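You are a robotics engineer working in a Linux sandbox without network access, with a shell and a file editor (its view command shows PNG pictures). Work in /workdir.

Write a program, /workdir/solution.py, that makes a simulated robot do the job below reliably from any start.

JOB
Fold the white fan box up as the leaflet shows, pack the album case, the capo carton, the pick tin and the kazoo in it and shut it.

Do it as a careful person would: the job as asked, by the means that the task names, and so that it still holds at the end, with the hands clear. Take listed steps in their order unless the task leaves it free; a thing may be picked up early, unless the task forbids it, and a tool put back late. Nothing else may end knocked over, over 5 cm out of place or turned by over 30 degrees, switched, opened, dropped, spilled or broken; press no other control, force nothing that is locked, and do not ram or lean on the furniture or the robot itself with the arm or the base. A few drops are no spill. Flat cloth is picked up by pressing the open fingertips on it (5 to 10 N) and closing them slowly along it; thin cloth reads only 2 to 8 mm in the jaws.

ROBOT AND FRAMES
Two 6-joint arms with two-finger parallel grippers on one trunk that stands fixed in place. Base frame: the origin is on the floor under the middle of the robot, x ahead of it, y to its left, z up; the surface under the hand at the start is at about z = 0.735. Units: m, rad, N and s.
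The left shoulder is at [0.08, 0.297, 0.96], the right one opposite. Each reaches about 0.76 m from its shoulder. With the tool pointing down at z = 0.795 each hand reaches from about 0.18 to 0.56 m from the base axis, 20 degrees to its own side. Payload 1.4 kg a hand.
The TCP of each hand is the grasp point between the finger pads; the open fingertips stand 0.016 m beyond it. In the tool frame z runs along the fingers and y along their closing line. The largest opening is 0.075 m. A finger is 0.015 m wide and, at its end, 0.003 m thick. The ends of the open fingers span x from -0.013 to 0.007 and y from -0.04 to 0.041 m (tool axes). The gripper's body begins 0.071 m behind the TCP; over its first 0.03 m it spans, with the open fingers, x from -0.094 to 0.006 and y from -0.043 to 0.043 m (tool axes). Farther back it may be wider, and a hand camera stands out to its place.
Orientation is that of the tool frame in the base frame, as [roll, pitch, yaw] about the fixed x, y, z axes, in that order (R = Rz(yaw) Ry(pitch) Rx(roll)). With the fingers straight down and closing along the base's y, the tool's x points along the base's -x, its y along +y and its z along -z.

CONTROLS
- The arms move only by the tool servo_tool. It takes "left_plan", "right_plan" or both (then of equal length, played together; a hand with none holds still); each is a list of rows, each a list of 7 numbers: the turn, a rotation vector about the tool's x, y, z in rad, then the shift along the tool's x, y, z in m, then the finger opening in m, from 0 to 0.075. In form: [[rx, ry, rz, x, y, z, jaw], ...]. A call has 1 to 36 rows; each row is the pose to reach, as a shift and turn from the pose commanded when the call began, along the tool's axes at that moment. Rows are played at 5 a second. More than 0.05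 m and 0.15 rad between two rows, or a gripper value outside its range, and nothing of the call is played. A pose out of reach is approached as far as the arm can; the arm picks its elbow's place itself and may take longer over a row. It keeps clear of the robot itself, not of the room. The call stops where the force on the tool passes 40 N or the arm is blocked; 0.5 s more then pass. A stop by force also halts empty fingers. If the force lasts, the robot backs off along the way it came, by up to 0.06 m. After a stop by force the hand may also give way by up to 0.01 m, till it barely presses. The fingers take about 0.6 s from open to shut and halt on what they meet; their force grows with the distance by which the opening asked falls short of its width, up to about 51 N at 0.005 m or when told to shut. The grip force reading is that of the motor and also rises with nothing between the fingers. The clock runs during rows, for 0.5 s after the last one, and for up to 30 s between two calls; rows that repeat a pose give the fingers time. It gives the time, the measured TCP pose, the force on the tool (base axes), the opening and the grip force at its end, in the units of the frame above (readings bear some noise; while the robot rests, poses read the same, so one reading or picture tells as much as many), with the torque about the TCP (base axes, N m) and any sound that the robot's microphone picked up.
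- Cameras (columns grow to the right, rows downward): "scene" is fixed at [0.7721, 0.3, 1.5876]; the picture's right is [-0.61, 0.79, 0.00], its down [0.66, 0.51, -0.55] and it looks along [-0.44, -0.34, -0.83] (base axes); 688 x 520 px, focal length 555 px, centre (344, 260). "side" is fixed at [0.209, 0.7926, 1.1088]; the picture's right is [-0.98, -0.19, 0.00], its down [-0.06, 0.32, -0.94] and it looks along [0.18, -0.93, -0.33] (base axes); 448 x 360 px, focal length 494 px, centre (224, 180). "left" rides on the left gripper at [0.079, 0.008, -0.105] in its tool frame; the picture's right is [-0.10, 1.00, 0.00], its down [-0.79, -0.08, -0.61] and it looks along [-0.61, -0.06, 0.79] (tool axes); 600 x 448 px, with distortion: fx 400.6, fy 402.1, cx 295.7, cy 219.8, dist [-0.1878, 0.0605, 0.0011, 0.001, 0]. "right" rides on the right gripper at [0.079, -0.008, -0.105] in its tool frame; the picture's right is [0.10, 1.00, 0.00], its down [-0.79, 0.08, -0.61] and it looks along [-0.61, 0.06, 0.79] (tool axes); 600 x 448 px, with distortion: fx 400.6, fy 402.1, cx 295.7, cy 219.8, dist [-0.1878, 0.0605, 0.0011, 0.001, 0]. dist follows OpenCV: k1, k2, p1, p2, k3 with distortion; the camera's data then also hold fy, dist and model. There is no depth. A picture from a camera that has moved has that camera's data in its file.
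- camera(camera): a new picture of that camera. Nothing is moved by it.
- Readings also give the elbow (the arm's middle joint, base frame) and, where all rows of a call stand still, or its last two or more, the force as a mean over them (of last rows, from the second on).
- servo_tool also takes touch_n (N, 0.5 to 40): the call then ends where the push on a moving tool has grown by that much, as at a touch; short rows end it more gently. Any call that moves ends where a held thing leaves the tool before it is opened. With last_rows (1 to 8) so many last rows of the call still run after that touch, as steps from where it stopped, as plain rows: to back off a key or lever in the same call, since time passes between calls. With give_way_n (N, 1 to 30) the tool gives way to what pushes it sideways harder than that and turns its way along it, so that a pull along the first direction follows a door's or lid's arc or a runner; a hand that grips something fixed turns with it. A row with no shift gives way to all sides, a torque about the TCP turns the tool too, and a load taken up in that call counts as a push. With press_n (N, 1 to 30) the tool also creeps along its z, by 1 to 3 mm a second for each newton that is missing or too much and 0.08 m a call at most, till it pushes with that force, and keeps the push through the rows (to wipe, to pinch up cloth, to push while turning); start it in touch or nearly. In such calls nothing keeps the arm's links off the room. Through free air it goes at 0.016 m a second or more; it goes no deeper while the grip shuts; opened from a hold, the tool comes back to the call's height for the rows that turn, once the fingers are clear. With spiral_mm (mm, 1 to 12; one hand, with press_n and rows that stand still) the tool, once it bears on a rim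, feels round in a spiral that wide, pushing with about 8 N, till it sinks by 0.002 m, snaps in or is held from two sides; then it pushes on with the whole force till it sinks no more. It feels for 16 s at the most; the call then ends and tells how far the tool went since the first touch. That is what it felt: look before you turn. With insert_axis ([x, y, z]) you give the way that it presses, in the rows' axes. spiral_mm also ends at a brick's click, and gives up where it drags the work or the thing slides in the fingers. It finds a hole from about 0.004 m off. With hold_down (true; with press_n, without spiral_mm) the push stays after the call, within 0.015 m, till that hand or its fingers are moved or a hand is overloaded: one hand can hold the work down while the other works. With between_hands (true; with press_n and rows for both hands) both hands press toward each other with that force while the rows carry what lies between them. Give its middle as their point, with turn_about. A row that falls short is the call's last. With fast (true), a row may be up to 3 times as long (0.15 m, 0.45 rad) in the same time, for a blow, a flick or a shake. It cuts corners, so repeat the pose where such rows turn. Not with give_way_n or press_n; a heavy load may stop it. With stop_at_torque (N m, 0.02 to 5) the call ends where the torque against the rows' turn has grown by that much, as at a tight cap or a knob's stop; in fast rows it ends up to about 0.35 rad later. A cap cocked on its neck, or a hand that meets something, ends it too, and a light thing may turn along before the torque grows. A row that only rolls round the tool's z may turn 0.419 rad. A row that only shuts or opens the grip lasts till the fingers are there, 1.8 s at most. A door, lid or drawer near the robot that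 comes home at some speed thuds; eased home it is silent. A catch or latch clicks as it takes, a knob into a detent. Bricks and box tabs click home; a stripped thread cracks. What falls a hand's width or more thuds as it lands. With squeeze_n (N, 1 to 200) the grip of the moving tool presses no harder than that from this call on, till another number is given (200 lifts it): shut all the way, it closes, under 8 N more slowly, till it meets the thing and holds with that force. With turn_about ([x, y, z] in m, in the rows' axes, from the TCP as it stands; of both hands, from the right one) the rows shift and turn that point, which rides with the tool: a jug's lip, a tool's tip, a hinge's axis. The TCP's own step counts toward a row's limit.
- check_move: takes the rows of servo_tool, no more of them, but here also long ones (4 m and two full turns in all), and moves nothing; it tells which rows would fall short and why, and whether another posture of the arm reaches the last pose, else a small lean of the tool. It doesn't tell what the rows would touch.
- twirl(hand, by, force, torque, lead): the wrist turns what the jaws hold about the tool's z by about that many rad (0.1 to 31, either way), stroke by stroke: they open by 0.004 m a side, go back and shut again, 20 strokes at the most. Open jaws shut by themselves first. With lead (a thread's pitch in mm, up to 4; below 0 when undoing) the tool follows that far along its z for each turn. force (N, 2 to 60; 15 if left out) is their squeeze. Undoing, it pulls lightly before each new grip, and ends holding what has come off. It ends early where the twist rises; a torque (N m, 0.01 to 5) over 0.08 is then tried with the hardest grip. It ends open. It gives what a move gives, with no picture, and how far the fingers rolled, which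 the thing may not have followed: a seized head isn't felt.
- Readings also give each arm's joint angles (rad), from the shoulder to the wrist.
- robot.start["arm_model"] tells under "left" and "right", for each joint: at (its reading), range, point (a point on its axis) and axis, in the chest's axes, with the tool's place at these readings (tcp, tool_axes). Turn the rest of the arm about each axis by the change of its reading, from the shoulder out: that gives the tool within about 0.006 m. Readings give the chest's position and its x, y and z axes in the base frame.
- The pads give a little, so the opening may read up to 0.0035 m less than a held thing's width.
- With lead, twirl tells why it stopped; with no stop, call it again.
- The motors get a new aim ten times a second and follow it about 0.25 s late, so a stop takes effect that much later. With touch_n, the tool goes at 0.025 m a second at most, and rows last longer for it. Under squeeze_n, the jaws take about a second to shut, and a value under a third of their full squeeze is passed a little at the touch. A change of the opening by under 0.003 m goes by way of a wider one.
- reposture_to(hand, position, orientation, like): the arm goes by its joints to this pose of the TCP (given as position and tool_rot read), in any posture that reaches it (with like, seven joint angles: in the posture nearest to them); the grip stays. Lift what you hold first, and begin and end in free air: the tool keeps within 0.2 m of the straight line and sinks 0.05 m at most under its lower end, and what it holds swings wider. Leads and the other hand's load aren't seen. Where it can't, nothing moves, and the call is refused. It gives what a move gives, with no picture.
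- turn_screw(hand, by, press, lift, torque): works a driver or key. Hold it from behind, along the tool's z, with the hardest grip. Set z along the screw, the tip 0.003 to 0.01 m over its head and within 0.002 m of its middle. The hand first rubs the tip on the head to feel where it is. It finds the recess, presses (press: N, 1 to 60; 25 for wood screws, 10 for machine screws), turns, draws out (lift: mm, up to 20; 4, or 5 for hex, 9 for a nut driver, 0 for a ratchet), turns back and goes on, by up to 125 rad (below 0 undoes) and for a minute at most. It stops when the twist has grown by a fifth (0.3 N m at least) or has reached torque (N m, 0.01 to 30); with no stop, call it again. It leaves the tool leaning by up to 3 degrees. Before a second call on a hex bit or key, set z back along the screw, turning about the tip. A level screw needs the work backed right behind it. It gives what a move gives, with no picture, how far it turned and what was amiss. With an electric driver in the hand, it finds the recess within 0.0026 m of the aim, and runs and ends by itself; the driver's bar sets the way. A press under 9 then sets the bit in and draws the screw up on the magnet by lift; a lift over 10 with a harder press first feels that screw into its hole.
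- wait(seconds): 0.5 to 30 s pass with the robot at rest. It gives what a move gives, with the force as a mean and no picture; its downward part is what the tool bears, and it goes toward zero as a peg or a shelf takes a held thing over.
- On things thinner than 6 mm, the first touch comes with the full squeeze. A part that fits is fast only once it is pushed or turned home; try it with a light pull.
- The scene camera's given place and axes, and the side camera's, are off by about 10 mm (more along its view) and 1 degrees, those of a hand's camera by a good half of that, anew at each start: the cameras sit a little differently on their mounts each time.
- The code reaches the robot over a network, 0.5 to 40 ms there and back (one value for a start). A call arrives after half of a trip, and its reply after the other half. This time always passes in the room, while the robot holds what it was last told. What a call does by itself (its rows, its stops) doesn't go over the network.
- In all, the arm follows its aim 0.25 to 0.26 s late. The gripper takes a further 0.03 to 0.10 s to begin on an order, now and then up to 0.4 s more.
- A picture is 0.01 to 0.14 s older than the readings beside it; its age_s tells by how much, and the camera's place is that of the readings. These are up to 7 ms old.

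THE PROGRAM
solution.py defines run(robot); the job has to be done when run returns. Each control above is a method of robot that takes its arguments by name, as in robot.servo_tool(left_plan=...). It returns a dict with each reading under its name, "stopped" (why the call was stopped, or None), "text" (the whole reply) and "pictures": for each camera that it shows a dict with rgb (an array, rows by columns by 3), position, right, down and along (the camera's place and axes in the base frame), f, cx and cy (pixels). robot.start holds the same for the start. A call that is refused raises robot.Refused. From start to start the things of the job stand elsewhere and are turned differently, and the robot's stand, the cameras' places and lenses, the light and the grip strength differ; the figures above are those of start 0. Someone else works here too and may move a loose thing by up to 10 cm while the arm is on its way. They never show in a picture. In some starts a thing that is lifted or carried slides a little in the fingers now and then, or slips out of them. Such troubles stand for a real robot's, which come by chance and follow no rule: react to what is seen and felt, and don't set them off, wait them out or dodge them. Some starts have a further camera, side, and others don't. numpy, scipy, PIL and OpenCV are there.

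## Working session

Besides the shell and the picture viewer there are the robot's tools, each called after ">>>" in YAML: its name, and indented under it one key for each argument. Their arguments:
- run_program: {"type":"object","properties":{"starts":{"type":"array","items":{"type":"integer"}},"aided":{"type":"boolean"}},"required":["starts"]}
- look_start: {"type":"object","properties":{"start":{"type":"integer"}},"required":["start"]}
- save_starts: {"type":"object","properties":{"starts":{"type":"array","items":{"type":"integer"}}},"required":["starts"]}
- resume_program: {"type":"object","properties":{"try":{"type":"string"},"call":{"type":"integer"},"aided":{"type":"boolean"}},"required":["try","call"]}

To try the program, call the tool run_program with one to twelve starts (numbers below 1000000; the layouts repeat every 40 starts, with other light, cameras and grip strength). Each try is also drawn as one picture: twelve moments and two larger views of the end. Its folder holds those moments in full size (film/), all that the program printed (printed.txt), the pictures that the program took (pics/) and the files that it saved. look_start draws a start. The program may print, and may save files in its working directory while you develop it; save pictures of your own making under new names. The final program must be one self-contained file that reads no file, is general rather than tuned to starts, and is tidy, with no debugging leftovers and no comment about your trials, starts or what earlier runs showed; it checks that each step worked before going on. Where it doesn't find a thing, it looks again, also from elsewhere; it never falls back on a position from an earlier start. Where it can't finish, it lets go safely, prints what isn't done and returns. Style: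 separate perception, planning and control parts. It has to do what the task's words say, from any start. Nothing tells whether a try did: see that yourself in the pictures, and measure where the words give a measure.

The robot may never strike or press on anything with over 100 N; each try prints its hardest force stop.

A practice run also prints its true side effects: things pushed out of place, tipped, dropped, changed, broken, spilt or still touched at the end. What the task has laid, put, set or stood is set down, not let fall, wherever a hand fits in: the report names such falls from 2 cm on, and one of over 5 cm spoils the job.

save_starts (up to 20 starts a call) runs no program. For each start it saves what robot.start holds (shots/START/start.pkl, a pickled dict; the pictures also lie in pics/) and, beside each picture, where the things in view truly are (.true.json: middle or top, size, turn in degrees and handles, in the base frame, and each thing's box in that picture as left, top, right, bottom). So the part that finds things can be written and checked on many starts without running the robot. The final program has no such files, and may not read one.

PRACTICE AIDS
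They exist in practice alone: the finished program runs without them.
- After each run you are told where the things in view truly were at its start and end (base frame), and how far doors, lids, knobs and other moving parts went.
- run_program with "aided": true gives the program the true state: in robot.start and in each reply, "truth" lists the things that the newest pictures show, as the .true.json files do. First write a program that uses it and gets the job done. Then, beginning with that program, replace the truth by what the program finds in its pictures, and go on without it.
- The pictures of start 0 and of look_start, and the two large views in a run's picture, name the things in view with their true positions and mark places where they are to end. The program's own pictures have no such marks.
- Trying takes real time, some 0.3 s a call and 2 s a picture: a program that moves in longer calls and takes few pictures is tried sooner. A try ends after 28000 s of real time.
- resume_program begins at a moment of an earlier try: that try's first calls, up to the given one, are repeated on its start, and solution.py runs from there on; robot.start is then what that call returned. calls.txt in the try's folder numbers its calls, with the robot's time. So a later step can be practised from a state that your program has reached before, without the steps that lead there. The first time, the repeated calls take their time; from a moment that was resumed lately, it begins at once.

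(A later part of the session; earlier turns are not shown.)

```bash
cd /workdir && python dev/lc.py 103_start21 474 518 | cut -c1-270; python dev/lc.py 103_start21 158 162 | cut -c1-250;  python dev/lc.py 103_start21 286 296 | grep -E "span|overfold"| cut -c1-200
```

```text
474 shut_lid:308 t1177  L tip[-211.  376.  248.] aim[-211.  377.  249.] F[ 0. -0.  0.] w74.9 g0 R tip[  10. -286.  138.] aim[  11. -288.  139.] F[ 1. -0.  0.] w2.0 g0 | [410. -16.  -9.] e [ 4. -2. -1.]  
475 shut_lid:308 t1180  L tip[  4.  95. 110.] aim[  6.  95. 112.] F[1. 0. 1.] w11.2 g0 | [410. -16.  -9.] e [ 4. -2. -1.]  
478 shut_lid:312 t1185  L tip[-2. 82. 47.] aim[ 6. 81. 52.] F[ 1.  3. 23.] w12.5 g7 R tip[   8. -275.   90.] aim[  11. -276.   92.] F[0. 0. 0.] w2.0 g0 | [410. -16. -10.] e [ 4. -2.  0.] WT=90 IW=90 
479 shut_lid:314 t1192  L tip[ 0. 79. 48.] aim[ 6. 81. 52.] F[-1.  4. 14.] w12.5 g8 R tip[  7. -40.  99.] aim[ 11. -37. 105.] F[-2. -2.  2.] w2.3 g1 | [410. -16. -10.] e [ 4. -2.  0.] BW=90 L=44 
480 shut_lid:316 t1193  L tip[ 6. 93. 71.] aim[  6. 112.  89.] F[-1. -0.  1.] w2.6 g0 R tip[  8. -39. 100.] aim[ 11. -37. 105.] F[-1. -1.  1.] w2.0 g0 | [411. -15.  -9.] e [ 3. -3. -1.]  stopped in row 6 (left hand): the held thing left the tool; the commanded pose is n
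481 shut_lid:316 t1195  L tip[ -0. 113.  81.] aim[  6. 112.  89.] F[-2.  0.  0.] w2.6 g0 R tip[  7. -41.  98.] aim[ 11. -37. 105.] F[-1. -2.  3.] w2.3 g1 | [411. -15.  -9.] e [ 3. -3. -1.] fbe=90 
482 shut_lid:317 t1196  R tip[  7. -34.  88.] aim[ 11. -29.  96.] F[-0. -2.  2.] w2.0 g0 | [411. -15.  -9.] e [ 3. -3. -1.] L=56 
483 shut_lid:321 t1198  L tip[-3. 87. 81.] aim[ 6. 88. 89.] F[-3.  2. -0.] w2.6 g0 | [411. -15.  -9.] e [ 3. -3. -1.] F=72 
484 shut_lid:321 t1199  L tip[-5. 73. 77.] aim[ 6. 80. 89.] F[-2.  5. -1.] w2.3 g0 | [411. -14.  -9.] e [ 3. -4. -1.] F=93 
485 shut_lid:321 t1200  L tip[-5. 65. 77.] aim[ 6. 72. 89.] F[-1.  4. -2.] w2.3 g0 R tip[  7. -31.  89.] aim[ 11. -29.  96.] F[-1. -6.  7.] w2.0 g0 | [411. -12.  -8.] e [ 3. -6. -2.] F=105 
486 shut_lid:321 t1202  L tip[-5. 61. 70.] aim[ 6. 71. 81.] F[-0.  3. -1.] w2.3 g0 R tip[  8. -27.  87.] aim[ 11. -25.  89.] F[-1. -5.  8.] w2.0 g0 | [413.  -8.  -8.] e [  1. -10.  -2.] F=116 
487 shut_lid:321 t1203  L tip[-5. 65. 62.] aim[ 6. 71. 73.] F[-0.  5. -1.] w2.0 g0 R tip[  8. -25.  84.] aim[ 11. -22.  83.] F[-1. -8. 12.] w2.0 g0 | [413.  -8.  -8.] e [  1. -10.  -2.] F=114 L=60 
488 shut_lid:321 t1204  L tip[-6. 73. 51.] aim[ 6. 71. 69.] F[ 2.  6. -2.] w2.0 g0 R tip[  8. -23.  78.] aim[ 11. -19.  76.] F[-4. -9. 17.] w1.7 g0 | [413.  -8.  -8.] e [  1. -10.  -2.] F=107 L=66 
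489 shut_lid:321 t1206  L tip[-6. 74. 51.] aim[ 6. 71. 69.] F[ 1.  8. -0.] w1.3 g0 R tip[  8. -23.  77.] aim[ 11. -17.  69.] F[ -4. -14.  23.] w1.7 g0 | [413.  -8.  -7.] e [  1. -10.  -3.]  
490 insist:30 t1214  L tip[-20.  91. 132.] aim[-20.  87. 137.] F[-0. -0. -1.] w25.7 g0 R tip[  5. -15.  57.] aim[ 11. -17.  69.] F[2. 1. 7.] w1.7 g0 | [410.   7.  -1.] e [  4. -25.  -9.] nbe=90 fw=91 nw=90 BW=88 L=94 
491 insist:30 t1218  R tip[-11. -44. 134.] aim[ -9. -44. 136.] F[-1. -0. -1.] w27.1 g0 | [410.   7.  -1.] e [  4. -25.  -9.] F=85 
495 shut_lid:308 t1221  L tip[-15.  76. 132.] aim[-15.  72. 136.] F[-1.  0. -0.] w25.7 g0 R tip[-13. -60. 134.] aim[-11. -60. 135.] F[ 1.  0. -0.] w27.1 g0 | [410.   7.  -1.] e [ 5. -8. -5.]  
496 shut_lid:308 t1224  R tip[  11. -287.  136.] aim[  11. -287.  138.] F[-2.  1.  0.] w2.0 g0 | [410.   7.  -1.] e [ 5. -8. -5.]  
497 shut_lid:308 t1225  | [410.   7.  -1.] e [ 5. -8. -5.]  
498 shut_lid:308 t1227  L tip[  5.  95. 111.] aim[  6.  95. 112.] F[-1. -0.  2.] w10.9 g0 | [410.   7.  -1.] e [ 5. -8. -5.]  
501 shut_lid:312 t1231  L tip[ 3. 79. 54.] aim[ 6. 80. 52.] F[-1.  4. 24.] w9.6 g0 R tip[   9. -116.  177.] aim[  11. -115.  179.] F[-0. -1.  0.] w2.0 g0 | [410.   6.  -1.] e [ 4. -7. -5.] WT=94 IW=87 
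502 shut_lid:314 t1237  L tip[ 6. 76. 57.] aim[ 6. 80. 52.] F[ 0.  4. 16.] w10.2 g0 R tip[  4. -43.  88.] aim[ 11. -37. 104.] F[-1. -1.  0.] w2.0 g0 | [410.   6.  -1.] e [ 4. -7. -5.]  
503 shut_lid:316 t1239  L tip[  6. 111.  88.] aim[  6. 112.  88.] F[-1. -0. -0.] w1.7 g0 R tip[  4. -43.  89.] aim[ 11. -37. 104.] F[-2. -0.  1.] w2.0 g0 | [410.   6.  -1.] e [ 4. -7. -5.]  
504 shut_lid:317 t1240  R tip[  4. -38.  78.] aim[ 11. -29.  95.] F[-1. -1.  0.] w2.0 g0 | [410.   6.  -1.] e [ 4. -7. -5.]  
505 shut_lid:321 t1242  L tip[ 5. 81. 87.] aim[ 6. 88. 88.] F[-3. -1.  1.] w1.7 g0 R tip[  5. -35.  79.] aim[ 11. -29.  95.] F[-0. -1. -0.] w2.0 g0 | [410.   6.  -1.] e [ 4. -7. -5.]  
506 shut_lid:321 t1243  L tip[ 4. 59. 90.] aim[ 6. 80. 88.] F[ 1. -0.  0.] w1.7 g0 R tip[  4. -29.  80.] aim[ 11. -29.  95.] F[-0. -1.  0.] w2.0 g0 | [410.   6.  -1.] e [ 4. -7. -5.]  
507 shut_lid:321 t1244  L tip[ 2. 49. 90.] aim[ 6. 72. 88.] F[-0.  2.  0.] w1.7 g0 | [410.   6.  -1.] e [ 4. -7. -5.]  
508 insist:30 t1248  L tip[ -8.  67. 176.] aim[ -6.  67. 177.] F[ 0. -0. -2.] w26.4 g0 R tip[  3. -28.  80.] aim[ 11. -29.  95.] F[-0. -1.  1.] w2.0 g0 | [410.   6.  -1.] e [ 4. -7. -5.]  
509 insist:30 t1252  L tip[ -7.  68. 176.] aim[ -6.  67. 177.] F[-0. -2. -1.] w26.4 g0 R tip[ -3. -59. 158.] aim[ -4. -59. 159.] F[-1.  0. -2.] w27.1 g0 | [410.   6.  -1.] e [ 4. -7. -5.]  
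513 shut_lid:308 t1256  L tip[ -3.  61. 178.] aim[ -3.  60. 177.] F[-1.  0. -1.] w26.4 g0 R tip[   8. -287.  138.] aim[  10. -288.  139.] F[ 1. -1.  1.] w2.0 g0 | [410.   6.  -1.] e [ 6. -1. -0.]  
514 shut_lid:308 t1259  L tip[  4.  97. 111.] aim[  5.  96. 113.] F[ 2. -0. -1.] w11.6 g0 | [410.   6.  -1.] e [ 6. -1. -0.]  
517 shut_lid:312 t1264  L tip[ 0. 87. 45.] aim[ 5. 81. 53.] F[-0.  5. 21.] w12.5 g6 R tip[   9. -114.  178.] aim[  10. -114.  180.] F[ 0. -1.  1.] w2.0 g0 | [410.   6.  -1.] e [ 5. -1. -0.]  
518 shut_lid:314 t1269  L tip[ 4. 85. 49.] aim[ 5. 81. 53.] F[ 0.  5. 12.] w11.9 g3 R tip[ -3. -46.  86.] aim[ 10. -38. 105.] F[-0. -2.  1.] w2.0 g0 | [410.   6.  -1.] e [ 5. -1. -0.]  
158 raise_front_wall:166 t426  L tip[ 12. 206.  78.] aim[ 13. 206.  81.] F[-3.  0. -0.] w2.0 g0 R tip[-88. -35.  69.] aim[-86. -35.  72.] F[-1.  1. -1.] w2.0 g54 | [ 457. -101.  -11.] e [ 2. -4. -0.] NS=73 BW=-13 T=13 
159 raise_front_wall:167 t427  L tip[  8. 185.  11.] aim[  9. 187.   7.] F[ 3.  1. -1.] w1.7 g0 R tip[-89. -38.  68.] aim[-86. -35.  72.] F[-0. -1. -1.] w2.0 g54 | [ 455. -105.  -12.] e [ 4. -0.  0.]  
160 raise_front_wall:168 t430  L tip[  9. 178.  17.] aim[  9. 184.  16.] F[ 2.  3. -2.] w1.7 g0 R tip[-101.  -41.   19.] aim[-98. -35.  21.] F[-2. -4. 14.] w2.0 g54 | [ 453. -111.  -12.] e [6. 6. 0.] FW=9 WT=5 IW=5 BW=0 T=0 
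161 raise_front_wall:170 t436  L tip[ 6. 78. 87.] aim[ 6. 85. 84.] F[-2.  2.  0.] w1.7 g0 R tip[-99. -37.  19.] aim[-97. -31.  21.] F[-4. -2. 13.] w2.0 g55 | [ 454. -113.  -13.] e [4. 2. 0.] ffe=89 nfe=89 FW=88 
162 raise_front_wall:172 t439  L tip[  8. 188.  80.] aim[  9. 187.  82.] F[ 1. -1. -0.] w2.0 g0 R tip[-100.  -37.   19.] aim[-98. -31.  21.] F[-2. -2. 12.] w2.0 g54 | [ 454. -113.  -13.] e [ 5.  0. -0.] ffe=84 nfe=71 FW=46 WT=1 IW=1 
286 overfold:102 t722  L tip[-339.  431.  248.] aim[-337.  430.  249.] F[ 1. -0.  1.] w1.7 g0 R tip[ -82. -215.   72.] aim[ -79. -214.   72.] F[ 1. -1. -0.] w74.6 g0 | [ 464. -118.  -17.] e [ 4. -2.  
288 span_panel:89 t724  R tip[ -82. -214.    9.] aim[ -79. -214.   10.] F[1. 1. 1.] w74.6 g0 | [ 464. -118.  -17.] e [ 4. -2.  0.]  
289 span_panel:91 t728  R tip[ -71. -216.    4.] aim[ -65. -214.    5.] F[-1. -0. 22.] w40.3 g1 | [ 464. -118.  -17.] e [ 4. -2.  0.] nw=90 
290 span_panel:92 t729  L tip[-339.  430.  248.] aim[-337.  430.  249.] F[ 1.  1. -0.] w1.7 g0 R tip[ -70. -216.    4.] aim[ -65. -214.    5.] F[-1.  0. 22.] w38.9 g8 | [ 464. -118.  -17.] e [ 4. -2. 
291 span_panel:97 t731  R tip[ -85. -214.    8.] aim[ -79. -214.   10.] F[ 2. -0. -0.] w74.9 g0 | [ 464. -119.  -16.] e [ 4. -1. -1.] nw=66 
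292 span_panel:91 t734  R tip[ -63. -215.    4.] aim[ -57. -214.    5.] F[ 0. -0. 23.] w49.5 g11 | [ 463. -119.  -16.] e [ 4. -1. -1.] nw=94 
293 overfold:108 t742  R tip[ -51. -214.    8.] aim[ -44. -214.    8.] F[ 2. -1. 18.] w22.8 g0 | [ 463. -118.  -16.] e [ 4. -2. -1.] nw=154 
294 overfold:109 t748  | [ 463. -118.  -16.] e [ 4. -2. -1.]  
295 overfold:110 t751  R tip[ -78. -215.   70.] aim[ -75. -214.   72.] F[-0. -0.  1.] w74.9 g0 | [ 464. -118.  -16.] e [ 4. -2. -1.] nw=91 
```

```bash
cd /workdir && wc -l src/*.py && grep -n "def \|^class " src/m_fold.py
```

```text
   156 src/a_geometry.py
   149 src/b_arm.py
   115 src/c_box.py
    39 src/d_goods.py
   486 src/e_vision.py
   123 src/f_room.py
   118 src/g_goods.py
   130 src/g_tracker.py
   111 src/h_ways.py
   714 src/i_styles.py
   336 src/j_planner.py
   165 src/k_control.py
   270 src/l_worker.py
   327 src/m_fold.py
   193 src/n_pack.py
    63 src/o_job.py
  3495 total
10:class BoxFolder(Worker):
11:    def angle(self, name):
14:    def check_panel(self, folder):
29:    def lift(self, task, name):
41:    def land_beside_edge(self, lifter):
52:    def lift_flat(self, lifter):
64:    def lift_further(self, lifter, angle):
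73:    def bend(self, task, name):
86:    def span_panel(self, folder):
101:    def overfold(self, task, name):
113:    def stand_panel_up(self, name):
125:    def check_wings(self, _):
129:    def is_off_the_table(self, name):
133:    def fold_ear(self, name):
153:    def hold_near_wall(self, holder):
159:    def raise_front_wall(self, stage):
177:    def crease_wall_top(self, stage):
198:    def roll_inner_wall(self, tasks):
228:    def seat_tabs(self, seater):
235:    def reseat_tabs(self, tasks):
242:    def press_tabs(self, tasks):
249:    def lock_front(self, stage):
262:    def is_rolled(self):
265:    def tilt_tray(self, stage, tasks):
290:    def fold_back_wall(self, stage):
295:    def set_tray_down(self, stage):
306:    def shut_lid(self, stage):
```

```bash
cd /workdir && cat src/m_fold.py
```

```text
from l_worker import *
# ======================================================================================================================
# Skills: folding
# ======================================================================================================================

STANDING = {"far wall": 70, "near wall": 66, "far wing": 85, "near wing": 85, "flap": 56}
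LEAST_TILT = 22


class BoxFolder(Worker):
    def angle(self, name):
        return self.tracker.folds[name]

    def check_panel(self, folder):
        """Looks at what a folding move has done. A tilted tray may have tipped back, and its lid up against the hand."""
        tilt = self.angle("base")
        if tilt < 5:
            self.look(folder.hand)
            return
        self.doubt_tilt(0, 0.5)
        for name in WINGS:
            self.tracker.belief.loosen(name, 2 * (self.angle(name) > 60))
        self.rig.wait(1.5)
        if self.look("scene", folder.hand) and self.angle("back wall") > 5:
            self.foresee({"base": (0, 0.3), "back wall": (tilt, 6)}, {"base": (tilt, 4), "back wall": (0, 0.3)})
            self.do((folder, [raised(folder.hover(), 95, stride=15), Way(rows=6)]))
            self.look("scene", folder.hand)

    def lift(self, task, name):
        """Raises a flat or nearly flat panel by some degrees."""
        lifter, = self.get_ready(task)
        angle = self.angle(name)
        self.foresee({name: (angle + 11, 4)}, {name: (angle, 2)}, {name: (angle + 24, 5)}, shift=5)
        if not (self.lift_flat(lifter) if angle < 5 else self.lift_further(lifter, angle)):
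            self.foresee({name: (angle, 2)})
        self.do((lifter, lifter.let_go()), squeeze=FULL_SQUEEZE)
        self.check_panel(lifter)
        if self.angle(name) < angle + 4:
            self.failed.append(lifter)

    def land_beside_edge(self, lifter):
        """Sets the outer finger down until it stands close outside a flat panel. Returns where it stands."""
        wanted = aim = lifter.reach + lifter.GAP
        for _ in range(3):
            self.do((lifter, lifter.land(aim)), squeeze=FULL_SQUEEZE)
            x = self.felt(lifter, lifter.outer(lifter.opening))[0]
            if abs(x - wanted) < 2:
                break
            aim += 0.8 * (wanted - x)
        return x

    def lift_flat(self, lifter):
        """Tells whether the fingers got a grip."""
        self.do((lifter, lifter.close_gap(self.land_beside_edge(lifter))), squeeze=lifter.SQUEEZE)
        width = self.rig.width(lifter.hand)
        self.do((lifter, lifter.take_flat_edge(self.felt(lifter, lifter.outer(width))[0], width)))
        if not self.await_grip(lifter, 7) or self.rig.width(lifter.hand) < lifter.reach:
            return False
        width = self.rig.width(lifter.hand)
        lifter = lifter.moved(self.felt(lifter, lifter.outer(width))[0] - lifter.reach)
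        self.do((lifter, lifter.first_swing(width) + [Way(rows=12)]))
        return True

    def lift_further(self, lifter, angle):
        """Tells whether the fingers got a grip."""
        squeeze, press, pull = lifter.loads(angle)
        self.do((lifter, lifter.take_raised_edge(angle, press, pull)), squeeze=squeeze)
        if not self.await_grip(lifter, 3) and self.rig.width(lifter.hand) < 25:
            return False
        self.do((lifter, lifter.further_swing(angle) + [Way(rows=12)]))
        return True

    def bend(self, task, name):
        """Bends a raised panel over so far that it stays up."""
        bender, = self.get_ready(task)
        angle, is_wall = self.angle(name), "wall" in name
        self.foresee({name: (77 if is_wall else 65, 6)}, {name: (angle, 3)}, {name: (52, 7)})
        self.do((bender, bender.take_raised_edge(angle, 11, 1) + bender.stand_up(angle)), squeeze=8)
        self.do((bender, bender.pinch()), squeeze=30)
        self.await_grip(bender, 15)
        self.do((bender, bender.bend()), squeeze=40)
        self.rig.wait(10 if is_wall else 2)
        self.do((bender, bender.let_go()), squeeze=FULL_SQUEEZE)
        self.check_panel(bender)

    def span_panel(self, folder):
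        """Closes in on a standing panel from far enough off its crease to fold it over. Tells whether that worked."""
        x = folder.stand
        self.do((folder, folder.descend()))
        for _ in range(3):
            self.do((folder, folder.close_in(x)), squeeze=9)
            if not self.await_grip(folder, 6):
                return False
            width = self.rig.width(folder.hand)
            if width > 41:
                return True
            self.do((folder, folder.step_off(x)), squeeze=FULL_SQUEEZE)
            x -= min(47 - width, 15)
        return False

    def overfold(self, task, name):
        folder, = self.get_ready(task)
        angle = self.angle(name)
        self.foresee({name: (91, 5)}, {name: (angle, 3)}, {name: (78, 4)}, {name: (112, 8)})
        if self.span_panel(folder):
            width = self.rig.arms[folder.hand].jaw = self.rig.width(folder.hand)
            folder = folder.moved(self.felt(folder, folder.outer(width))[0] - 1.5)
            self.do((folder, folder.fold_over(1.5 - width)), squeeze=FULL_SQUEEZE)
            self.rig.wait(6)
        self.do((folder, folder.let_go()), squeeze=FULL_SQUEEZE)
        self.check_panel(folder)

    def stand_panel_up(self, name):
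        """One move toward a standing side wall, wing or flap. Tells whether it stands."""
        tasks = self.planner.stages[name]
        phase = int(np.searchsorted((30, 55)[:len(tasks) - 1], self.angle(name)))
        if not self.is_off_the_table(name):
            self.make_room(name, tasks[phase:])
        if self.is_off_the_table(name):
            self.tilt_tray(name, self.planner.tilting_again)
            return False
        (self.lift, self.bend, self.overfold)[phase](tasks[phase], name)
        return self.angle(name) > STANDING[name]

    def check_wings(self, _):
        """Folds the wings once more if the work on the flap has bent them back."""
        return all(self.angle(name) > STANDING[name] - 2 or self.stand_panel_up(name) for name in WINGS)

    def is_off_the_table(self, name):
        """Whether a panel belongs to the lid while the tray isn't tilted enough to let the lid lie flat."""
        return "lid" in lineage(name) and self.angle("base") < LEAST_TILT

    def fold_ear(self, name):
        self.make_room(name, self.planner.stages[name])
        sweeper, holder = self.get_ready(self.planner.stages[name][0])
        angle, wall = self.angle(name), PANELS[name].parent
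        lean = self.angle(wall)
        behind = sweeper.get_behind(angle, lean)
        self.foresee({name: (sweeper.rest, 6), wall: (lean - 2, 5)}, *({name: (a, 9)} for a in (angle, 30, 57, 105)))
        self.do((holder, holder.press()), (sweeper, behind[:1]))
        self.do((sweeper, behind + sweeper.sweep(angle, lean)))
        self.rig.wait(7)
        is_stuck = length(self.lag(sweeper)) > 20
        self.do((sweeper, sweeper.let_go(lean)))
        if name == "far front ear":
            self.do((sweeper, sweeper.right_wall(lean)))
        self.do((holder, holder.let_go()))
        self.look(sweeper.hand, holder.hand)
        if is_stuck or self.angle(name) < 74:
            self.failed.append(sweeper)
        return not is_stuck and self.angle(name) > sweeper.least

    def hold_near_wall(self, holder):
        """Returns the holder for the wall as it stands, and its pose in the box frame."""
        holder = holder.for_folds(self.tracker.folds)
        self.pinch(holder)
        return holder, inverse(self.tracker.box) @ self.rig.aimed(holder.hand).tool

    def raise_front_wall(self, stage):
        self.make_room(stage, self.planner.stages[stage])
        scooper, holder = self.get_ready(self.planner.stages[stage][0])
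        holder, held = self.hold_near_wall(holder)
        grip = self.grip_on_box(holder)
        self.foresee({"front wall": (45, 7), "wall top": (2, 2), "inner wall": (2, 2)},
                     {"front wall": (0, 3)}, {"front wall": (22, 9)}, shift=6)
        self.do((holder, holder.roll(held)))
        self.do((scooper, scooper.reach_under()))
        self.do((holder, [Way(held, rows=5), *holder.press(held, 3, 4)]), (scooper, scooper.catch_edge()))
        self.follow(holder, grip)
        self.do((scooper, scooper.raise_wall() + [Way(rows=15)]))
        self.follow(holder, grip)
        self.do((scooper, scooper.let_go()))
        self.do((holder, holder.let_go()))
        self.look(scooper.hand, holder.hand)
        return self.angle("front wall") > 25

    def crease_wall_top(self, stage):
        self.make_room(stage, self.planner.stages[stage])
        creaser, holder = self.get_ready(self.planner.stages[stage][0])
        holder, held = self.hold_near_wall(holder)
        self.do((holder, holder.press(held, 3, 4)))
        if not self.look(creaser.hand):
            return False
        grip, angle = self.grip_on_box(holder), self.angle("front wall")
        self.foresee(*({"front wall": (12, 6), "wall top": (top, 8), "inner wall": (inner, 4 + inner / 4)}
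                       for top, inner in ((62, 2), (5, 50), (20, 2))))
        self.do((creaser, creaser.press_flat(angle)))
        self.do((creaser, creaser.pinch()), squeeze=30)
        self.await_grip(creaser, 15)
        self.do((creaser, creaser.bend()), squeeze=40)
        self.rig.wait(8)
        self.follow(holder, grip)
        self.do((creaser, creaser.let_go()), squeeze=FULL_SQUEEZE)
        self.do((holder, holder.let_go()))
        self.look(creaser.hand, holder.hand)
        return self.angle("wall top") > 42

    def roll_inner_wall(self, tasks):
        roller, holder = self.get_ready(tasks[0])
        holder, held = self.hold_near_wall(holder)
        self.do((holder, holder.press(held, 3, 4)))
        if not self.look(roller.hand):
            return
        front, top, inner = (self.angle(name) for name in ("front wall", "wall top", "inner wall"))
        rolled = {"front wall": (91, 2), "wall top": (76, 5), "inner wall": (102, 5), "far wall": (87, 4), "near wall": (88, 2),
                  "far front ear": (88, 2), "near front ear": (88, 2)}
        self.foresee(rolled, *({"front wall": (48, 9), "wall top": (55, 8), "inner wall": (inner, 12), "far wall": (77, 4),
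                                "near wall": (77, 4), "far front ear": (80, 4), "near front ear": (80, 4)} for inner in (5, 30, 60)),
                     {"front wall": (12, 6), "wall top": (75, 12), "inner wall": (2, 4), "far wall": (73, 4), "near wall": (77, 4),
                      "far front ear": (80, 4), "near front ear": (80, 4)})
        self.do((roller, roller.get_behind(front, top, inner) + roller.raise_wall(front, 55, inner)))
        self.do((holder, holder.press(held, 93 - holder.angle, 5)))
        grip = self.grip_on_box(holder)
        self.do((roller, roller.raise_wall(55, 90, inner)))
        for force in (12, 14, 16, 18):
            self.follow(holder, grip)
            self.do((roller, roller.ease() + roller.press_in(force)))
            if self.felt(roller, roller.tip(-26))[1] < 40:
                self.do((roller, roller.descend()))
                self.follow(holder, grip)
                self.do((holder, [Way(pushes=[], rows=2), Way(jaw=14, rows=3)]))
                self.seat_tabs(roller)
                break
        self.do((roller, roller.let_go()))
        self.do((holder, holder.for_folds({"near wall": 89}).let_go()))
        self.look(roller.hand, holder.hand)

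    def seat_tabs(self, seater):
        """Nudges the inner wall on, a little farther each time, until its tabs drop into their slots."""
        self.do((seater, seater.close_in()))
        for opening in (11.3, 10.5, 9.7, 9, 8):
            if not self.rig.has_clicked:
                self.do((seater, seater.nudge(opening)))

    def reseat_tabs(self, tasks):
        seater, = self.get_ready(tasks[1])
        self.tracker.unsettle(6, 2)
        self.do((seater, seater.straddle()))
        self.seat_tabs(seater)
        self.do((seater, seater.let_go()))

    def press_tabs(self, tasks):
        presser, = self.get_ready(tasks[2])
        self.do((presser, presser.take(20)))
        if not self.rig.has_clicked:
            self.do((presser, presser.rock(25)))
        self.do((presser, presser.let_go()))

    def lock_front(self, stage):
        """Rolls the inner wall in and presses its tabs into their slots, which is heard."""
        tasks = self.planner.stages[stage]
        if not self.rig.has_clicked:
            self.make_room(stage, tasks)
            (self.reseat_tabs if self.is_rolled() else self.roll_inner_wall)(tasks)
        if not self.rig.has_clicked and self.is_rolled():
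            self.press_tabs(tasks)
        if self.rig.has_clicked:
            self.tracker.lock(LOCKED)
            self.doubts = ()
        return self.rig.has_clicked

    def is_rolled(self):
        return sum(map(self.angle, ("front wall", "wall top", "inner wall"))) > 245

    def tilt_tray(self, stage, tasks):
        """Holds the lid down and tilts the tray so far that it stays up."""
        self.make_room(stage, tasks)
        tilter, holder = self.get_ready(tasks[0])
        angle = self.angle("base") + self.angle("back wall")
        self.do((holder, holder.press()))
        if angle > 5:
            self.foresee({"base": (angle, 4), "back wall": (0, 0.3)}, shift=10)
            if not self.look("scene", tilter.hand):
                return
            angle = self.angle("base")
        self.foresee({"base": (36, 5), "back wall": (0, 0.3)}, {"base": (angle, 2)}, {"base": (18, 7)},
                     {"base": (0, 0.3), "back wall": (25, 9)}, shift=9)
        self.do((tilter, tilter.touch(angle)))
        try:
            self.do((tilter, tilter.tilt(angle)))
        except Interrupted:
            if tilter.angle_at(self.felt(tilter, tilter.tip(-4))) < 70:
                raise
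            self.do((holder, holder.press()[-1:]))
        self.rig.wait(10)
        self.do((tilter, tilter.let_go(tilter.angle_at(self.felt(tilter, tilter.tip(-4))))))
        self.do((holder, [holder.at(2), Way(shifted(holder.at(holder.height - 20).tool, -80 * Y))]))
        self.look("scene", holder.hand)

    def fold_back_wall(self, stage):
        is_creased = self.angle("base") + self.angle("back wall") > 14
        self.tilt_tray(stage, self.planner.tilting_again if is_creased else self.planner.stages[stage])
        return self.angle("base") > LEAST_TILT

    def set_tray_down(self, stage):
        if self.angle("base") < 5:
            return True
        self.make_room(stage, self.planner.stages[stage])
        leveller, = self.get_ready(self.planner.stages[stage][0])
        angle = self.angle("base")
        self.foresee({"base": (0, 0.3), "back wall": (angle, 5)}, {"base": (angle, 4), "back wall": (0, 0.3)}, shift=8)
        self.do((leveller, leveller.push_down(angle)))
        self.look("scene", leveller.hand)
        return self.angle("base") < 5

    def shut_lid(self, stage):
        self.make_room(stage, self.planner.stages[stage])
        tucker, pusher = self.get_ready(self.planner.stages[stage][0])
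        wall = self.angle("back wall")
        self.foresee({"back wall": (89, 2), "lid": (92, 2), "flap": (87, 2), "far wing": (90, 2), "near wing": (90, 2)},
                     *({"back wall": (back, 8), "lid": (lid, 10), "flap": (66, 8)} for back, lid in ((45, 5), (50, 45), (75, 75))))
        self.do((tucker, tucker.take(20)), (pusher, [pusher.hover(wall), pusher.behind(wall, 35, stride=20)]))
        self.check_holds(tucker)
        self.do((pusher, pusher.raise_lid(wall)), (tucker, tucker.press(12, 3.5)))
        self.check_holds(tucker, pusher)
        self.do((tucker, tucker.stand_back()))
        self.do((pusher, [pusher.lower(55)]))
        stages = [(v, 88, (-push, -0.2 * push), 55, (0.8 * push, -3.5 - 0.3 * push)) for v, push in ((84, 2), (76, 5), (68, 5.5))]
        stages += [(67, z, (-5.5, 0), lid, (4.5, -press)) for lid, z, press in ((61, 80, 7), (67, 72, 8), (73, 68, 10), (79, 68, 12))]
        for v, z, on_flap, lid, on_lid in stages:
            self.do((tucker, [tucker.before_flap(v, z, on_flap, rows=4)]), (pusher, [pusher.lower(lid, on_lid)]))
            self.check_holds(tucker, pusher)
        self.do((tucker, tucker.withdraw()), (pusher, [pusher.lower(82, (0, -6))]))
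        self.do((pusher, pusher.press_shut() + [Way(rows=12)]))
        self.do((pusher, [Way(pushes=[]), raised(pusher.press_shut()[0], 110)]))
        self.look("scene", pusher.hand)
        return self.angle("lid") > 85
```

```bash
cd /workdir && cat src/l_worker.py src/k_control.py
```

```text
from j_planner import *
from k_control import *
# ======================================================================================================================
# Skills: looking, getting into position and moving the box
# ======================================================================================================================

# Yaw, leans along u and v, the v looked at and the height of the views that tell how each arm truly stands.
SURVEY = {"right": ((0, 0, 0, 0, 170), (55, 0, 0, 40, 120), (90, 20, 0, -40, 100), (-50, 0, 0, -220, 130), (15, 10, 25, 0, 110)),
          "left": ((-45, 0, 0, 110, 170), (-95, 0, -10, 60, 130), (-10, 10, -30, 90, 100))}
WHOLE_TABLE = (np.array([420.0, -170.0, 0.0]), (250, 290, 80))
NEARBY = (130, 130, 32)


class Worker:
    """Joins perception, planning and control."""

    def __init__(self, robot):
        self.tracker = Tracker()
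        self.rig = Rig(robot, self.tracker)
        self.planner = Planner(self.tracker)
        self.fixed_cameras = [camera for camera in ("scene", "side") if camera in robot.start["pictures"]]
        self.doubts = ()      # other states of the folds that the last move may have left
        self.looked = set()   # cameras that have looked since the last move
        self.busy = ()        # the parts that the hands are playing
        self.failed = []      # parts that didn't do what they should

    def do(self, *paths, squeeze=None):
        """Plays pairs of a part and its ways, in the box frame, together."""
        self.looked = set()
        self.rig.move({part.hand: ways for part, ways in paths}, self.tracker.box, squeeze)

    def foresee(self, folds, *doubts, shift=4.0):
        """Tells the tracker what the coming move should do to the folds, and what it may do instead."""
        self.tracker.unsettle(shift, shift / 3)
        self.tracker.expect(folds)
        self.doubts = doubts

    def doubt_tilt(self, *shares):
        """Takes note that a tilted tray may have sunk to shares of its tilt, which lifts the lid."""
        tilt = self.tracker.folds["base"]
        states = [{"base": (share * tilt, 0.3 + 0.4 * share * tilt), "back wall": ((1 - share) * tilt, 6)} for share in shares]
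        self.doubts = (*self.doubts, *(state for state in states if tilt > 5 and state not in self.doubts))

    def felt(self, part, contact):
        """Where a point of a hand is in the plane of its stance."""
        return part.stance.locate(inverse(self.tracker.box) @ self.rig.measured(part.hand), contact)

    def await_grip(self, part, force):
        """Gives slow jaws time to come up to a force, and tells whether they did."""
        for _ in range(3):
            if self.rig.grip_force(part.hand) < force:
                self.do((part, [Way(rows=3)]))
        return self.rig.grip_force(part.hand) >= force

    def lag(self, part):
        """The way from the fingertips to where they were sent, in the box frame."""
        aimed, measured = (apply(tool, TIP_Z * Z) for tool in (self.rig.aimed(part.hand).tool, self.rig.measured(part.hand)))
        return (aimed - measured) @ self.tracker.box[:3, :3]

    def check_holds(self, *parts):
        """Makes sure that hands which press on the box haven't slipped off it."""
        for part in parts:
            if length(self.lag(part)) > 22:
                raise Interrupted(f"the {part.hand} hand has slipped")

    # ---- Travel

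    def routes(self, goals, order):
        """The least gap and the paths when the hands go to their goals one after the other."""
        postures, gaps, paths = {hand: self.rig.aimed(hand) for hand in HANDS}, [0.0], []
        for hand in order:
            goal = goals[hand]
            arrived = Posture(hand, joints_for(hand, goal.tool))
            distance, angle = separation(postures[hand].tool, goal.tool)
            if distance > 12 or angle > 4 or abs(goal.jaw - self.rig.arms[hand].jaw) > 1:
                opening = max(goal.jaw, self.rig.arms[hand].jaw)
                gap, tools = self.planner.route(postures[hand], goal.tool, postures[OTHER[hand]], opening)
                paths.append({hand: [Way(tool, [], goal.jaw, rows=1) for tool in tools] + [Way(rows=1)]})
                gaps += [gap, arm_distance(arrived, postures[OTHER[hand]]) - 15]
                postures[hand] = arrived
        return min(gaps), paths

    def go_to(self, hovers):
        """Brings hands to ways given in the base frame, and parks the others."""
        self.rig.forget_stops()
        parked = {hand: Way(PARKED[hand], jaw=self.rig.arms[hand].jaw) for hand in HANDS}
        orders = (HANDS, HANDS[::-1]) if "left" not in hovers else (HANDS[::-1], HANDS)
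        gap, paths = max((self.routes({**parked, **hovers}, order) for order in orders), key=lambda route: route[0])
        if gap < -10 and hovers:
            self.go_to({})
            gap, paths = max((self.routes({**parked, **hovers}, order) for order in orders), key=lambda route: route[0])
        for path in paths:
            self.looked = set()
            self.rig.move(path, squeeze=FULL_SQUEEZE)
            self.rig.check_arrival(*path)

    def hover(self, parts):
        self.busy = parts
        self.go_to({part.hand: replace(part.hover(), tool=self.tracker.box @ part.hover().tool) for part in parts})

    def extra_cost(self, part):
        """Prefers parts that haven't failed and that begin near where the hand is."""
        joints = joints_for(part.hand, self.tracker.box @ part.hover().tool)
        return 10 * self.failed.count(part) + 1.5 * np.abs(joints - self.rig.aimed(part.hand).joints).max()

    def choose(self, task):
        return self.planner.choose(task, self.tracker.box[None], self.extra_cost)

    def get_ready(self, task):
        """Brings the best parts for a task over the box, and looks from there."""
        for _ in range(3):
            planned = self.tracker.box
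            worth, parts = self.choose(task)
            if worth < 0:
                break
            self.hover(parts)
            if self.look(*(part.hand for part in parts)):
                distance, angle = separation(planned, self.tracker.box)
                if distance < 15 and angle < 5:
                    return parts
        raise Interrupted("the box doesn't lie where the hands can work on it")

    def back_off(self):
        """Unloads the hands, lets go of what they pinch and lifts them off the box."""
        for hand in HANDS:
            tool, width = self.rig.measured(hand), self.rig.width(hand)
            if tool[2, 3] < TABLE_Z + 190:
                opening = min(WIDEST, width + 25)
                drawn = Way(shifted(tool, -50 * tool[:3, 2]), stride=15)
                with suppress(Interrupted):
                    self.rig.move({hand: [Way(tool, [], rows=5), Way(jaw=opening, rows=4), drawn, raised(drawn, 40)]},
                                  squeeze=FULL_SQUEEZE)
        self.looked = set()
        self.tracker.unsettle(8, 3, 4)
        self.doubt_tilt(0)

    # ---- Looking

    def sees_box(self, *cameras):
        found = self.tracker.correct([self.rig.view(camera) for camera in cameras], self.doubts)
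        if found:
            self.doubts = ()
            self.looked |= set(cameras)
        return found

    def look(self, *cameras):
        """Looks at the box. Tells whether it was in sight, so that the hands didn't have to leave and search."""
        cameras = [camera for camera in cameras if camera not in self.looked]
        if not cameras or self.sees_box(*cameras):
            return True
        self.tracker.unsettle(8, 3, 3)
        if self.sees_box("scene", *(camera for camera in cameras if camera != "scene")):
            return True
        self.back_off()
        self.find_box((self.tracker.belief["box"].copy(), NEARBY), WHOLE_TABLE)
        return False

    def search_views(self):
        """Pictures of the table from one place after another."""
        if self.planner.room:
            self.go_to({})
        yield from (self.rig.view(camera) for camera in self.fixed_cameras)
        for hand, y in (("right", -180), ("left", 100), ("right", -360)):
            self.rig.reposture(hand, pose(DOWN, (290, y, 1020)))
            view = self.rig.view(hand)
            self.rig.reposture(hand, PARKED[hand])
            yield view

    def find_box(self, *areas):
        for view in self.search_views():
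            self.tracker.note_posture(view)
            if any(self.tracker.search(view, *area, self.doubts) for area in areas):
                self.doubts = ()
                return view
        raise Unfinished("the box can't be found")

    def map_room(self, views):
        board, _ = max((search_board(self.tracker.belief, view) for view in views), key=lambda found: found[1])
        self.planner.room = Room(self.tracker.belief, views, board)

    def survey(self):
        for _ in range(4):
            with suppress(Interrupted):
                if self.gauge_blank():
                    return
        raise Unfinished("the blank can't be measured")

    def gauge_blank(self):
        """Finds the flat blank, uses it as a gauge for the arms and cameras, and maps the table."""
        for hand in HANDS:
            self.rig.reposture(hand, PARKED[hand])
        self.tracker.belief = first_belief()
        self.map_room([self.find_box(WHOLE_TABLE)])
        seen = [sum(self.survey_view(hand, *style) for style in styles) for hand, styles in SURVEY.items()]
        self.go_to({"left": Way(pose(DOWN, (300, 190, 1000)), jaw=WIDEST)})
        overview = self.rig.view("left")
        self.go_to({})
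        views = [self.rig.view(camera) for camera in self.fixed_cameras]
        if min(seen) < 2 or not self.tracker.correct(views[:1]):
            return False
        self.tracker.correct(views[1:] + [overview])
        self.map_room([views[0], overview])
        return True

    def survey_view(self, hand, yaw, lean_u, lean_v, v, height):
        worth, parts = self.choose(looking_task(hand, yaw, lean_u, lean_v, (0, v), height, {}))
        with suppress(Interrupted):
            if worth > 0:
                self.hover(parts)
                return self.tracker.gauge(self.rig.view(hand))
        return False

    # ---- Sliding the box

    def pinch(self, pincher):
        """Takes a standing panel between the fingers."""
        self.do((pincher, pincher.take()), squeeze=FULL_SQUEEZE)
        self.tracker.unsettle(3, 1)
        self.tracker.belief.loosen(pincher.name, 3)
        if not self.await_grip(pincher, 15) or not 0.8 < self.rig.width(pincher.hand) < 5:
            raise Interrupted(f"the {pincher.name} isn't between the fingers")

    def grip_on_box(self, part):
        return inverse(self.rig.measured(part.hand)) @ self.tracker.box

    def follow(self, part, grip):
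        """Moves the believed box along with the hand that holds it."""
        self.tracker.belief["box"][:] = place_of(self.rig.measured(part.hand) @ grip)

    def carry(self, goal):
        """Slides the box toward a place. Tells whether a hand is able to."""
        part, places = self.planner.plan_carry(goal, self.tracker.folds, self.extra_cost)
        if part:
            self.slide(part, places)
        return part is not None

    def slide(self, part, places):
        self.hover([part])
        if not self.look(part.hand) or length(self.tracker.belief["box"] - places[0]) > 15:
            return
        if isinstance(part, Pincher):
            self.pinch(part)
        else:
            self.do((part, part.press()))
        grip, start = self.grip_on_box(part), self.tracker.belief["box"].copy()
        places[:, 2] += start[2] - places[0, 2]
        tool = inverse(self.tracker.box) @ self.rig.aimed(part.hand).tool
        pushes = None if isinstance(part, Pincher) else [(part.force * (0.45 * unit((places[-1] - start) * [1, 1, 0]) - Z), TIP_Z * Z)]
        slide = [Way(on_table(place) @ tool, pushes, stride=18) for place in np.linspace(start, places[-1], 5)[1:]]
        try:
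            self.rig.move({part.hand: slide + [Way(rows=2)]}, holding=pushes is None)
        finally:
            self.follow(part, grip)
            slip = 3 if isinstance(part, Pincher) else 5 + 0.15 * length(places[-1] - start)
            self.tracker.unsettle(slip, slip / 2.5)
        self.do((part, part.let_go()))
        self.doubt_tilt(0)
        self.look(*["scene"] * bool(self.doubts), part.hand)

    def make_room(self, stage, tasks):
        """Slides the box until the hands can do the tasks that are left of a stage."""
        names = list(self.planner.stages)
        later = [self.planner.stages[name] for name in names[names.index(stage) + 1:][:5]]
        for attempt in range(5):
            worth = self.planner.rate(tasks, self.tracker.belief["box"])
            if worth > 9 - 2 * attempt:
                return
            best, goal = self.planner.best_place(tasks, later, self.tracker.folds)
            if worth > max(best - 3, 1) or not self.carry(goal):
                return
from g_tracker import *
from h_ways import *
# ======================================================================================================================
# Control
# ======================================================================================================================

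ROWS_A_CALL = 36
FULL_SQUEEZE = 200
FREE_STEP, LOADED_STEP = 0.13, 0.06


class Interrupted(Exception):
    """A move ended before its last row."""


@dataclass
class Command:
    tool: np.ndarray
    jaw: float
    joint_step: float          # the most that a joint may turn in a row on the way there


@dataclass
class ArmState:
    command: np.ndarray        # the pose last sent to the arm
    joints: np.ndarray         # the readings that it is meant to give
    jaw: float
    heading: np.ndarray = field(default_factory=lambda: np.zeros(6))   # for each joint, the way it last went
    wrench: np.ndarray = field(default_factory=lambda: np.zeros(6))
    in_step: bool = True       # whether the command is known
    was_stopped: bool = False  # whether a stop has left it known only roughly


class Rig:
    """Moves the soft arms to true poses: it allows for their errors, their friction and the loads that they bear."""

    def __init__(self, robot, tracker):
        self.robot, self.tracker = robot, tracker
        self.readings = robot.start
        self.has_clicked = False
        self.arms = {hand: self.resting(hand, in_step=False) for hand in HANDS}

    def resting(self, hand, in_step=True):
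        tool = tool_reading(self.readings, hand)
        return ArmState(tool, joints_for(hand, tool), min(self.width(hand), WIDEST), in_step=in_step)

    def width(self, hand):
        return 1000 * self.readings[hand + "_width"]

    def grip_force(self, hand):
        return self.readings[hand + "_grip_force"]

    def aimed(self, hand):
        return true_posture(self.tracker.belief, hand, self.arms[hand].joints)

    def measured(self, hand):
        """The true pose of the tool, by the readings and the load."""
        posture = true_posture(self.tracker.belief, hand, joints_for(hand, tool_reading(self.readings, hand)))
        return Posture(hand, posture.joints - JOINT_FLEX * posture.torques(self.arms[hand].wrench)).tool

    def check_arrival(self, hand):
        """Makes sure that a hand in free air stands where it was sent."""
        distance, angle = separation(tool_reading(self.readings, hand), self.arms[hand].command)
        if distance > 22 or angle > 5:
            self.arms[hand] = self.resting(hand, in_step=False)
            raise Interrupted(f"the {hand} hand is off its way")

    def forget_stops(self):
        """For hands in free air: has them take a fresh command before they next move, if they were stopped."""
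        for arm in self.arms.values():
            arm.in_step &= not arm.was_stopped

    def view(self, camera):
        return View(camera, self.robot.camera(camera=camera)["pictures"][camera], self.readings)

    def take(self, reply):
        self.readings = reply
        self.has_clicked |= any("heard" in line and "click" in line for line in reply["text"].splitlines())

    def wait(self, seconds):
        self.take(self.robot.wait(seconds=seconds))

    def reposture(self, hand, tool):
        """Goes by the joints to a pose of the readings. This unloads the arm and makes its command known."""
        tool = Posture(hand, nearest_reachable(hand, joints_for(hand, tool))).tool
        try:
            self.take(self.robot.reposture_to(hand=hand, position=(tool[:3, 3] / 1000).tolist(),
                                              orientation=Rotation.from_matrix(tool[:3, :3]).as_euler("xyz").tolist()))
        except self.robot.Refused as refusal:
            self.arms[hand].in_step = True
            raise Interrupted(str(refusal)) from refusal
        self.arms[hand] = ArmState(tool, joints_for(hand, tool), self.arms[hand].jaw)

    def commands(self, hand, frame, ways):
        """The command for each row of a path in a frame."""
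        if not self.arms[hand].in_step:
            self.reposture(hand, tool_reading(self.readings, hand))
        arm, back = self.arms[hand], inverse(frame)
        rows = path_rows(ways, back @ self.aimed(hand).tool, turned_wrench(back, arm.wrench), arm.jaw)
        commands = []
        for tool, wrench, jaw in rows:
            posture = Posture(hand, joints_for(hand, frame @ tool))
            joints = nearest_reachable(hand, readings_for(self.tracker.belief, posture))
            arm.heading = np.clip(arm.heading + (joints - arm.joints) / np.radians(0.15), -1, 1)
            arm.joints, arm.wrench, arm.jaw = joints, turned_wrench(frame, wrench), jaw
            lead = posture.friction_band() * arm.heading + posture.torques(arm.wrench) * JOINT_GIVE
            command = Posture(hand, nearest_reachable(hand, joints + lead)).tool
            commands.append(Command(command, jaw, LOADED_STEP if length(wrench[:3]) > 7 else FREE_STEP))
        return commands

    def rows_through(self, goals):
        """Rows, each with a command for each hand, that go through the goals in steps that the arms can follow."""
        last, rows = {hand: self.arms[hand].command for hand in goals[0]}, []
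        for goal in goals:
            count = 1
            for hand, command in goal.items():
                distance, angle = separation(last[hand], command.tool)
                turned = np.abs(joints_for(hand, command.tool) - joints_for(hand, last[hand])) * [1, 1, 1, 0.7, 0.7, 0.5]
                count = max(count, int(np.ceil(max(distance / 48, angle / 8.3, turned.max() / command.joint_step))))
            rows += [{hand: replace(command, tool=between(last[hand], command.tool, share)) for hand, command in goal.items()}
                     for share in np.arange(1, count + 1) / count]
            last = {hand: command.tool for hand, command in goal.items()}
        return rows

    def move(self, paths, frame=np.eye(4), squeeze=None, holding=False):
        """Plays paths, given by hand in a frame, together. Unless holding, it goes on where card leaves the fingers."""
        commands = {hand: self.commands(hand, frame, ways) for hand, ways in paths.items()}
        rows = self.rows_through([{hand: steps[min(number, len(steps) - 1)] for hand, steps in commands.items()}
                                  for number in range(max(map(len, commands.values())))])
        while rows:
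            stopped = self.play(rows[:ROWS_A_CALL], squeeze)
            if "out of reach" in self.readings["text"]:
                self.arms.update({hand: self.resting(hand, in_step=False) for hand in (HANDS if stopped else paths)})
                raise Interrupted("a pose was out of reach")
            if not stopped:
                rows = rows[ROWS_A_CALL:]
            elif "left the tool" in stopped and not holding:
                rows = self.taken_up_again(rows, stopped)
            else:
                self.arms = {hand: replace(self.resting(hand), was_stopped=True) for hand in HANDS}
                raise Interrupted(stopped)

    def taken_up_again(self, rows, stopped):
        """The rows that a stop has left, for both hands, as it has unloaded both."""
        number = re.search(r"row (\d+)", stopped)
        still = {hand: Command(arm.command, arm.jaw, LOADED_STEP) for hand, arm in self.arms.items()}
        for hand, arm in self.arms.items():
            arm.command, arm.was_stopped = tool_reading(self.readings, hand), True
        first = min(int(number.group(1)) if number else ROWS_A_CALL, len(rows)) - 1
        return self.rows_through([{**still, **row} for row in rows[first:]])

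    def play(self, rows, squeeze):
        """Sends rows to the robot, and tells why it stopped, if it did."""
        options = {} if squeeze is None else {"squeeze_n": squeeze}
        for hand in rows[0]:
            steps = [(inverse(self.arms[hand].command) @ row[hand].tool, row[hand].jaw) for row in rows]
            options[hand + "_plan"] = [[*rotation_vector(step[:3, :3]).tolist(), *(step[:3, 3] / 1000).tolist(),
                                        float(np.clip(jaw, 0, WIDEST)) / 1000] for step, jaw in steps]
            self.arms[hand].command = rows[-1][hand].tool
        try:
            self.take(self.robot.servo_tool(**options))
        except self.robot.Refused as refusal:
            self.arms = {hand: self.resting(hand, in_step=False) for hand in HANDS}
            raise Interrupted(str(refusal)) from refusal
        return self.readings["stopped"]
```

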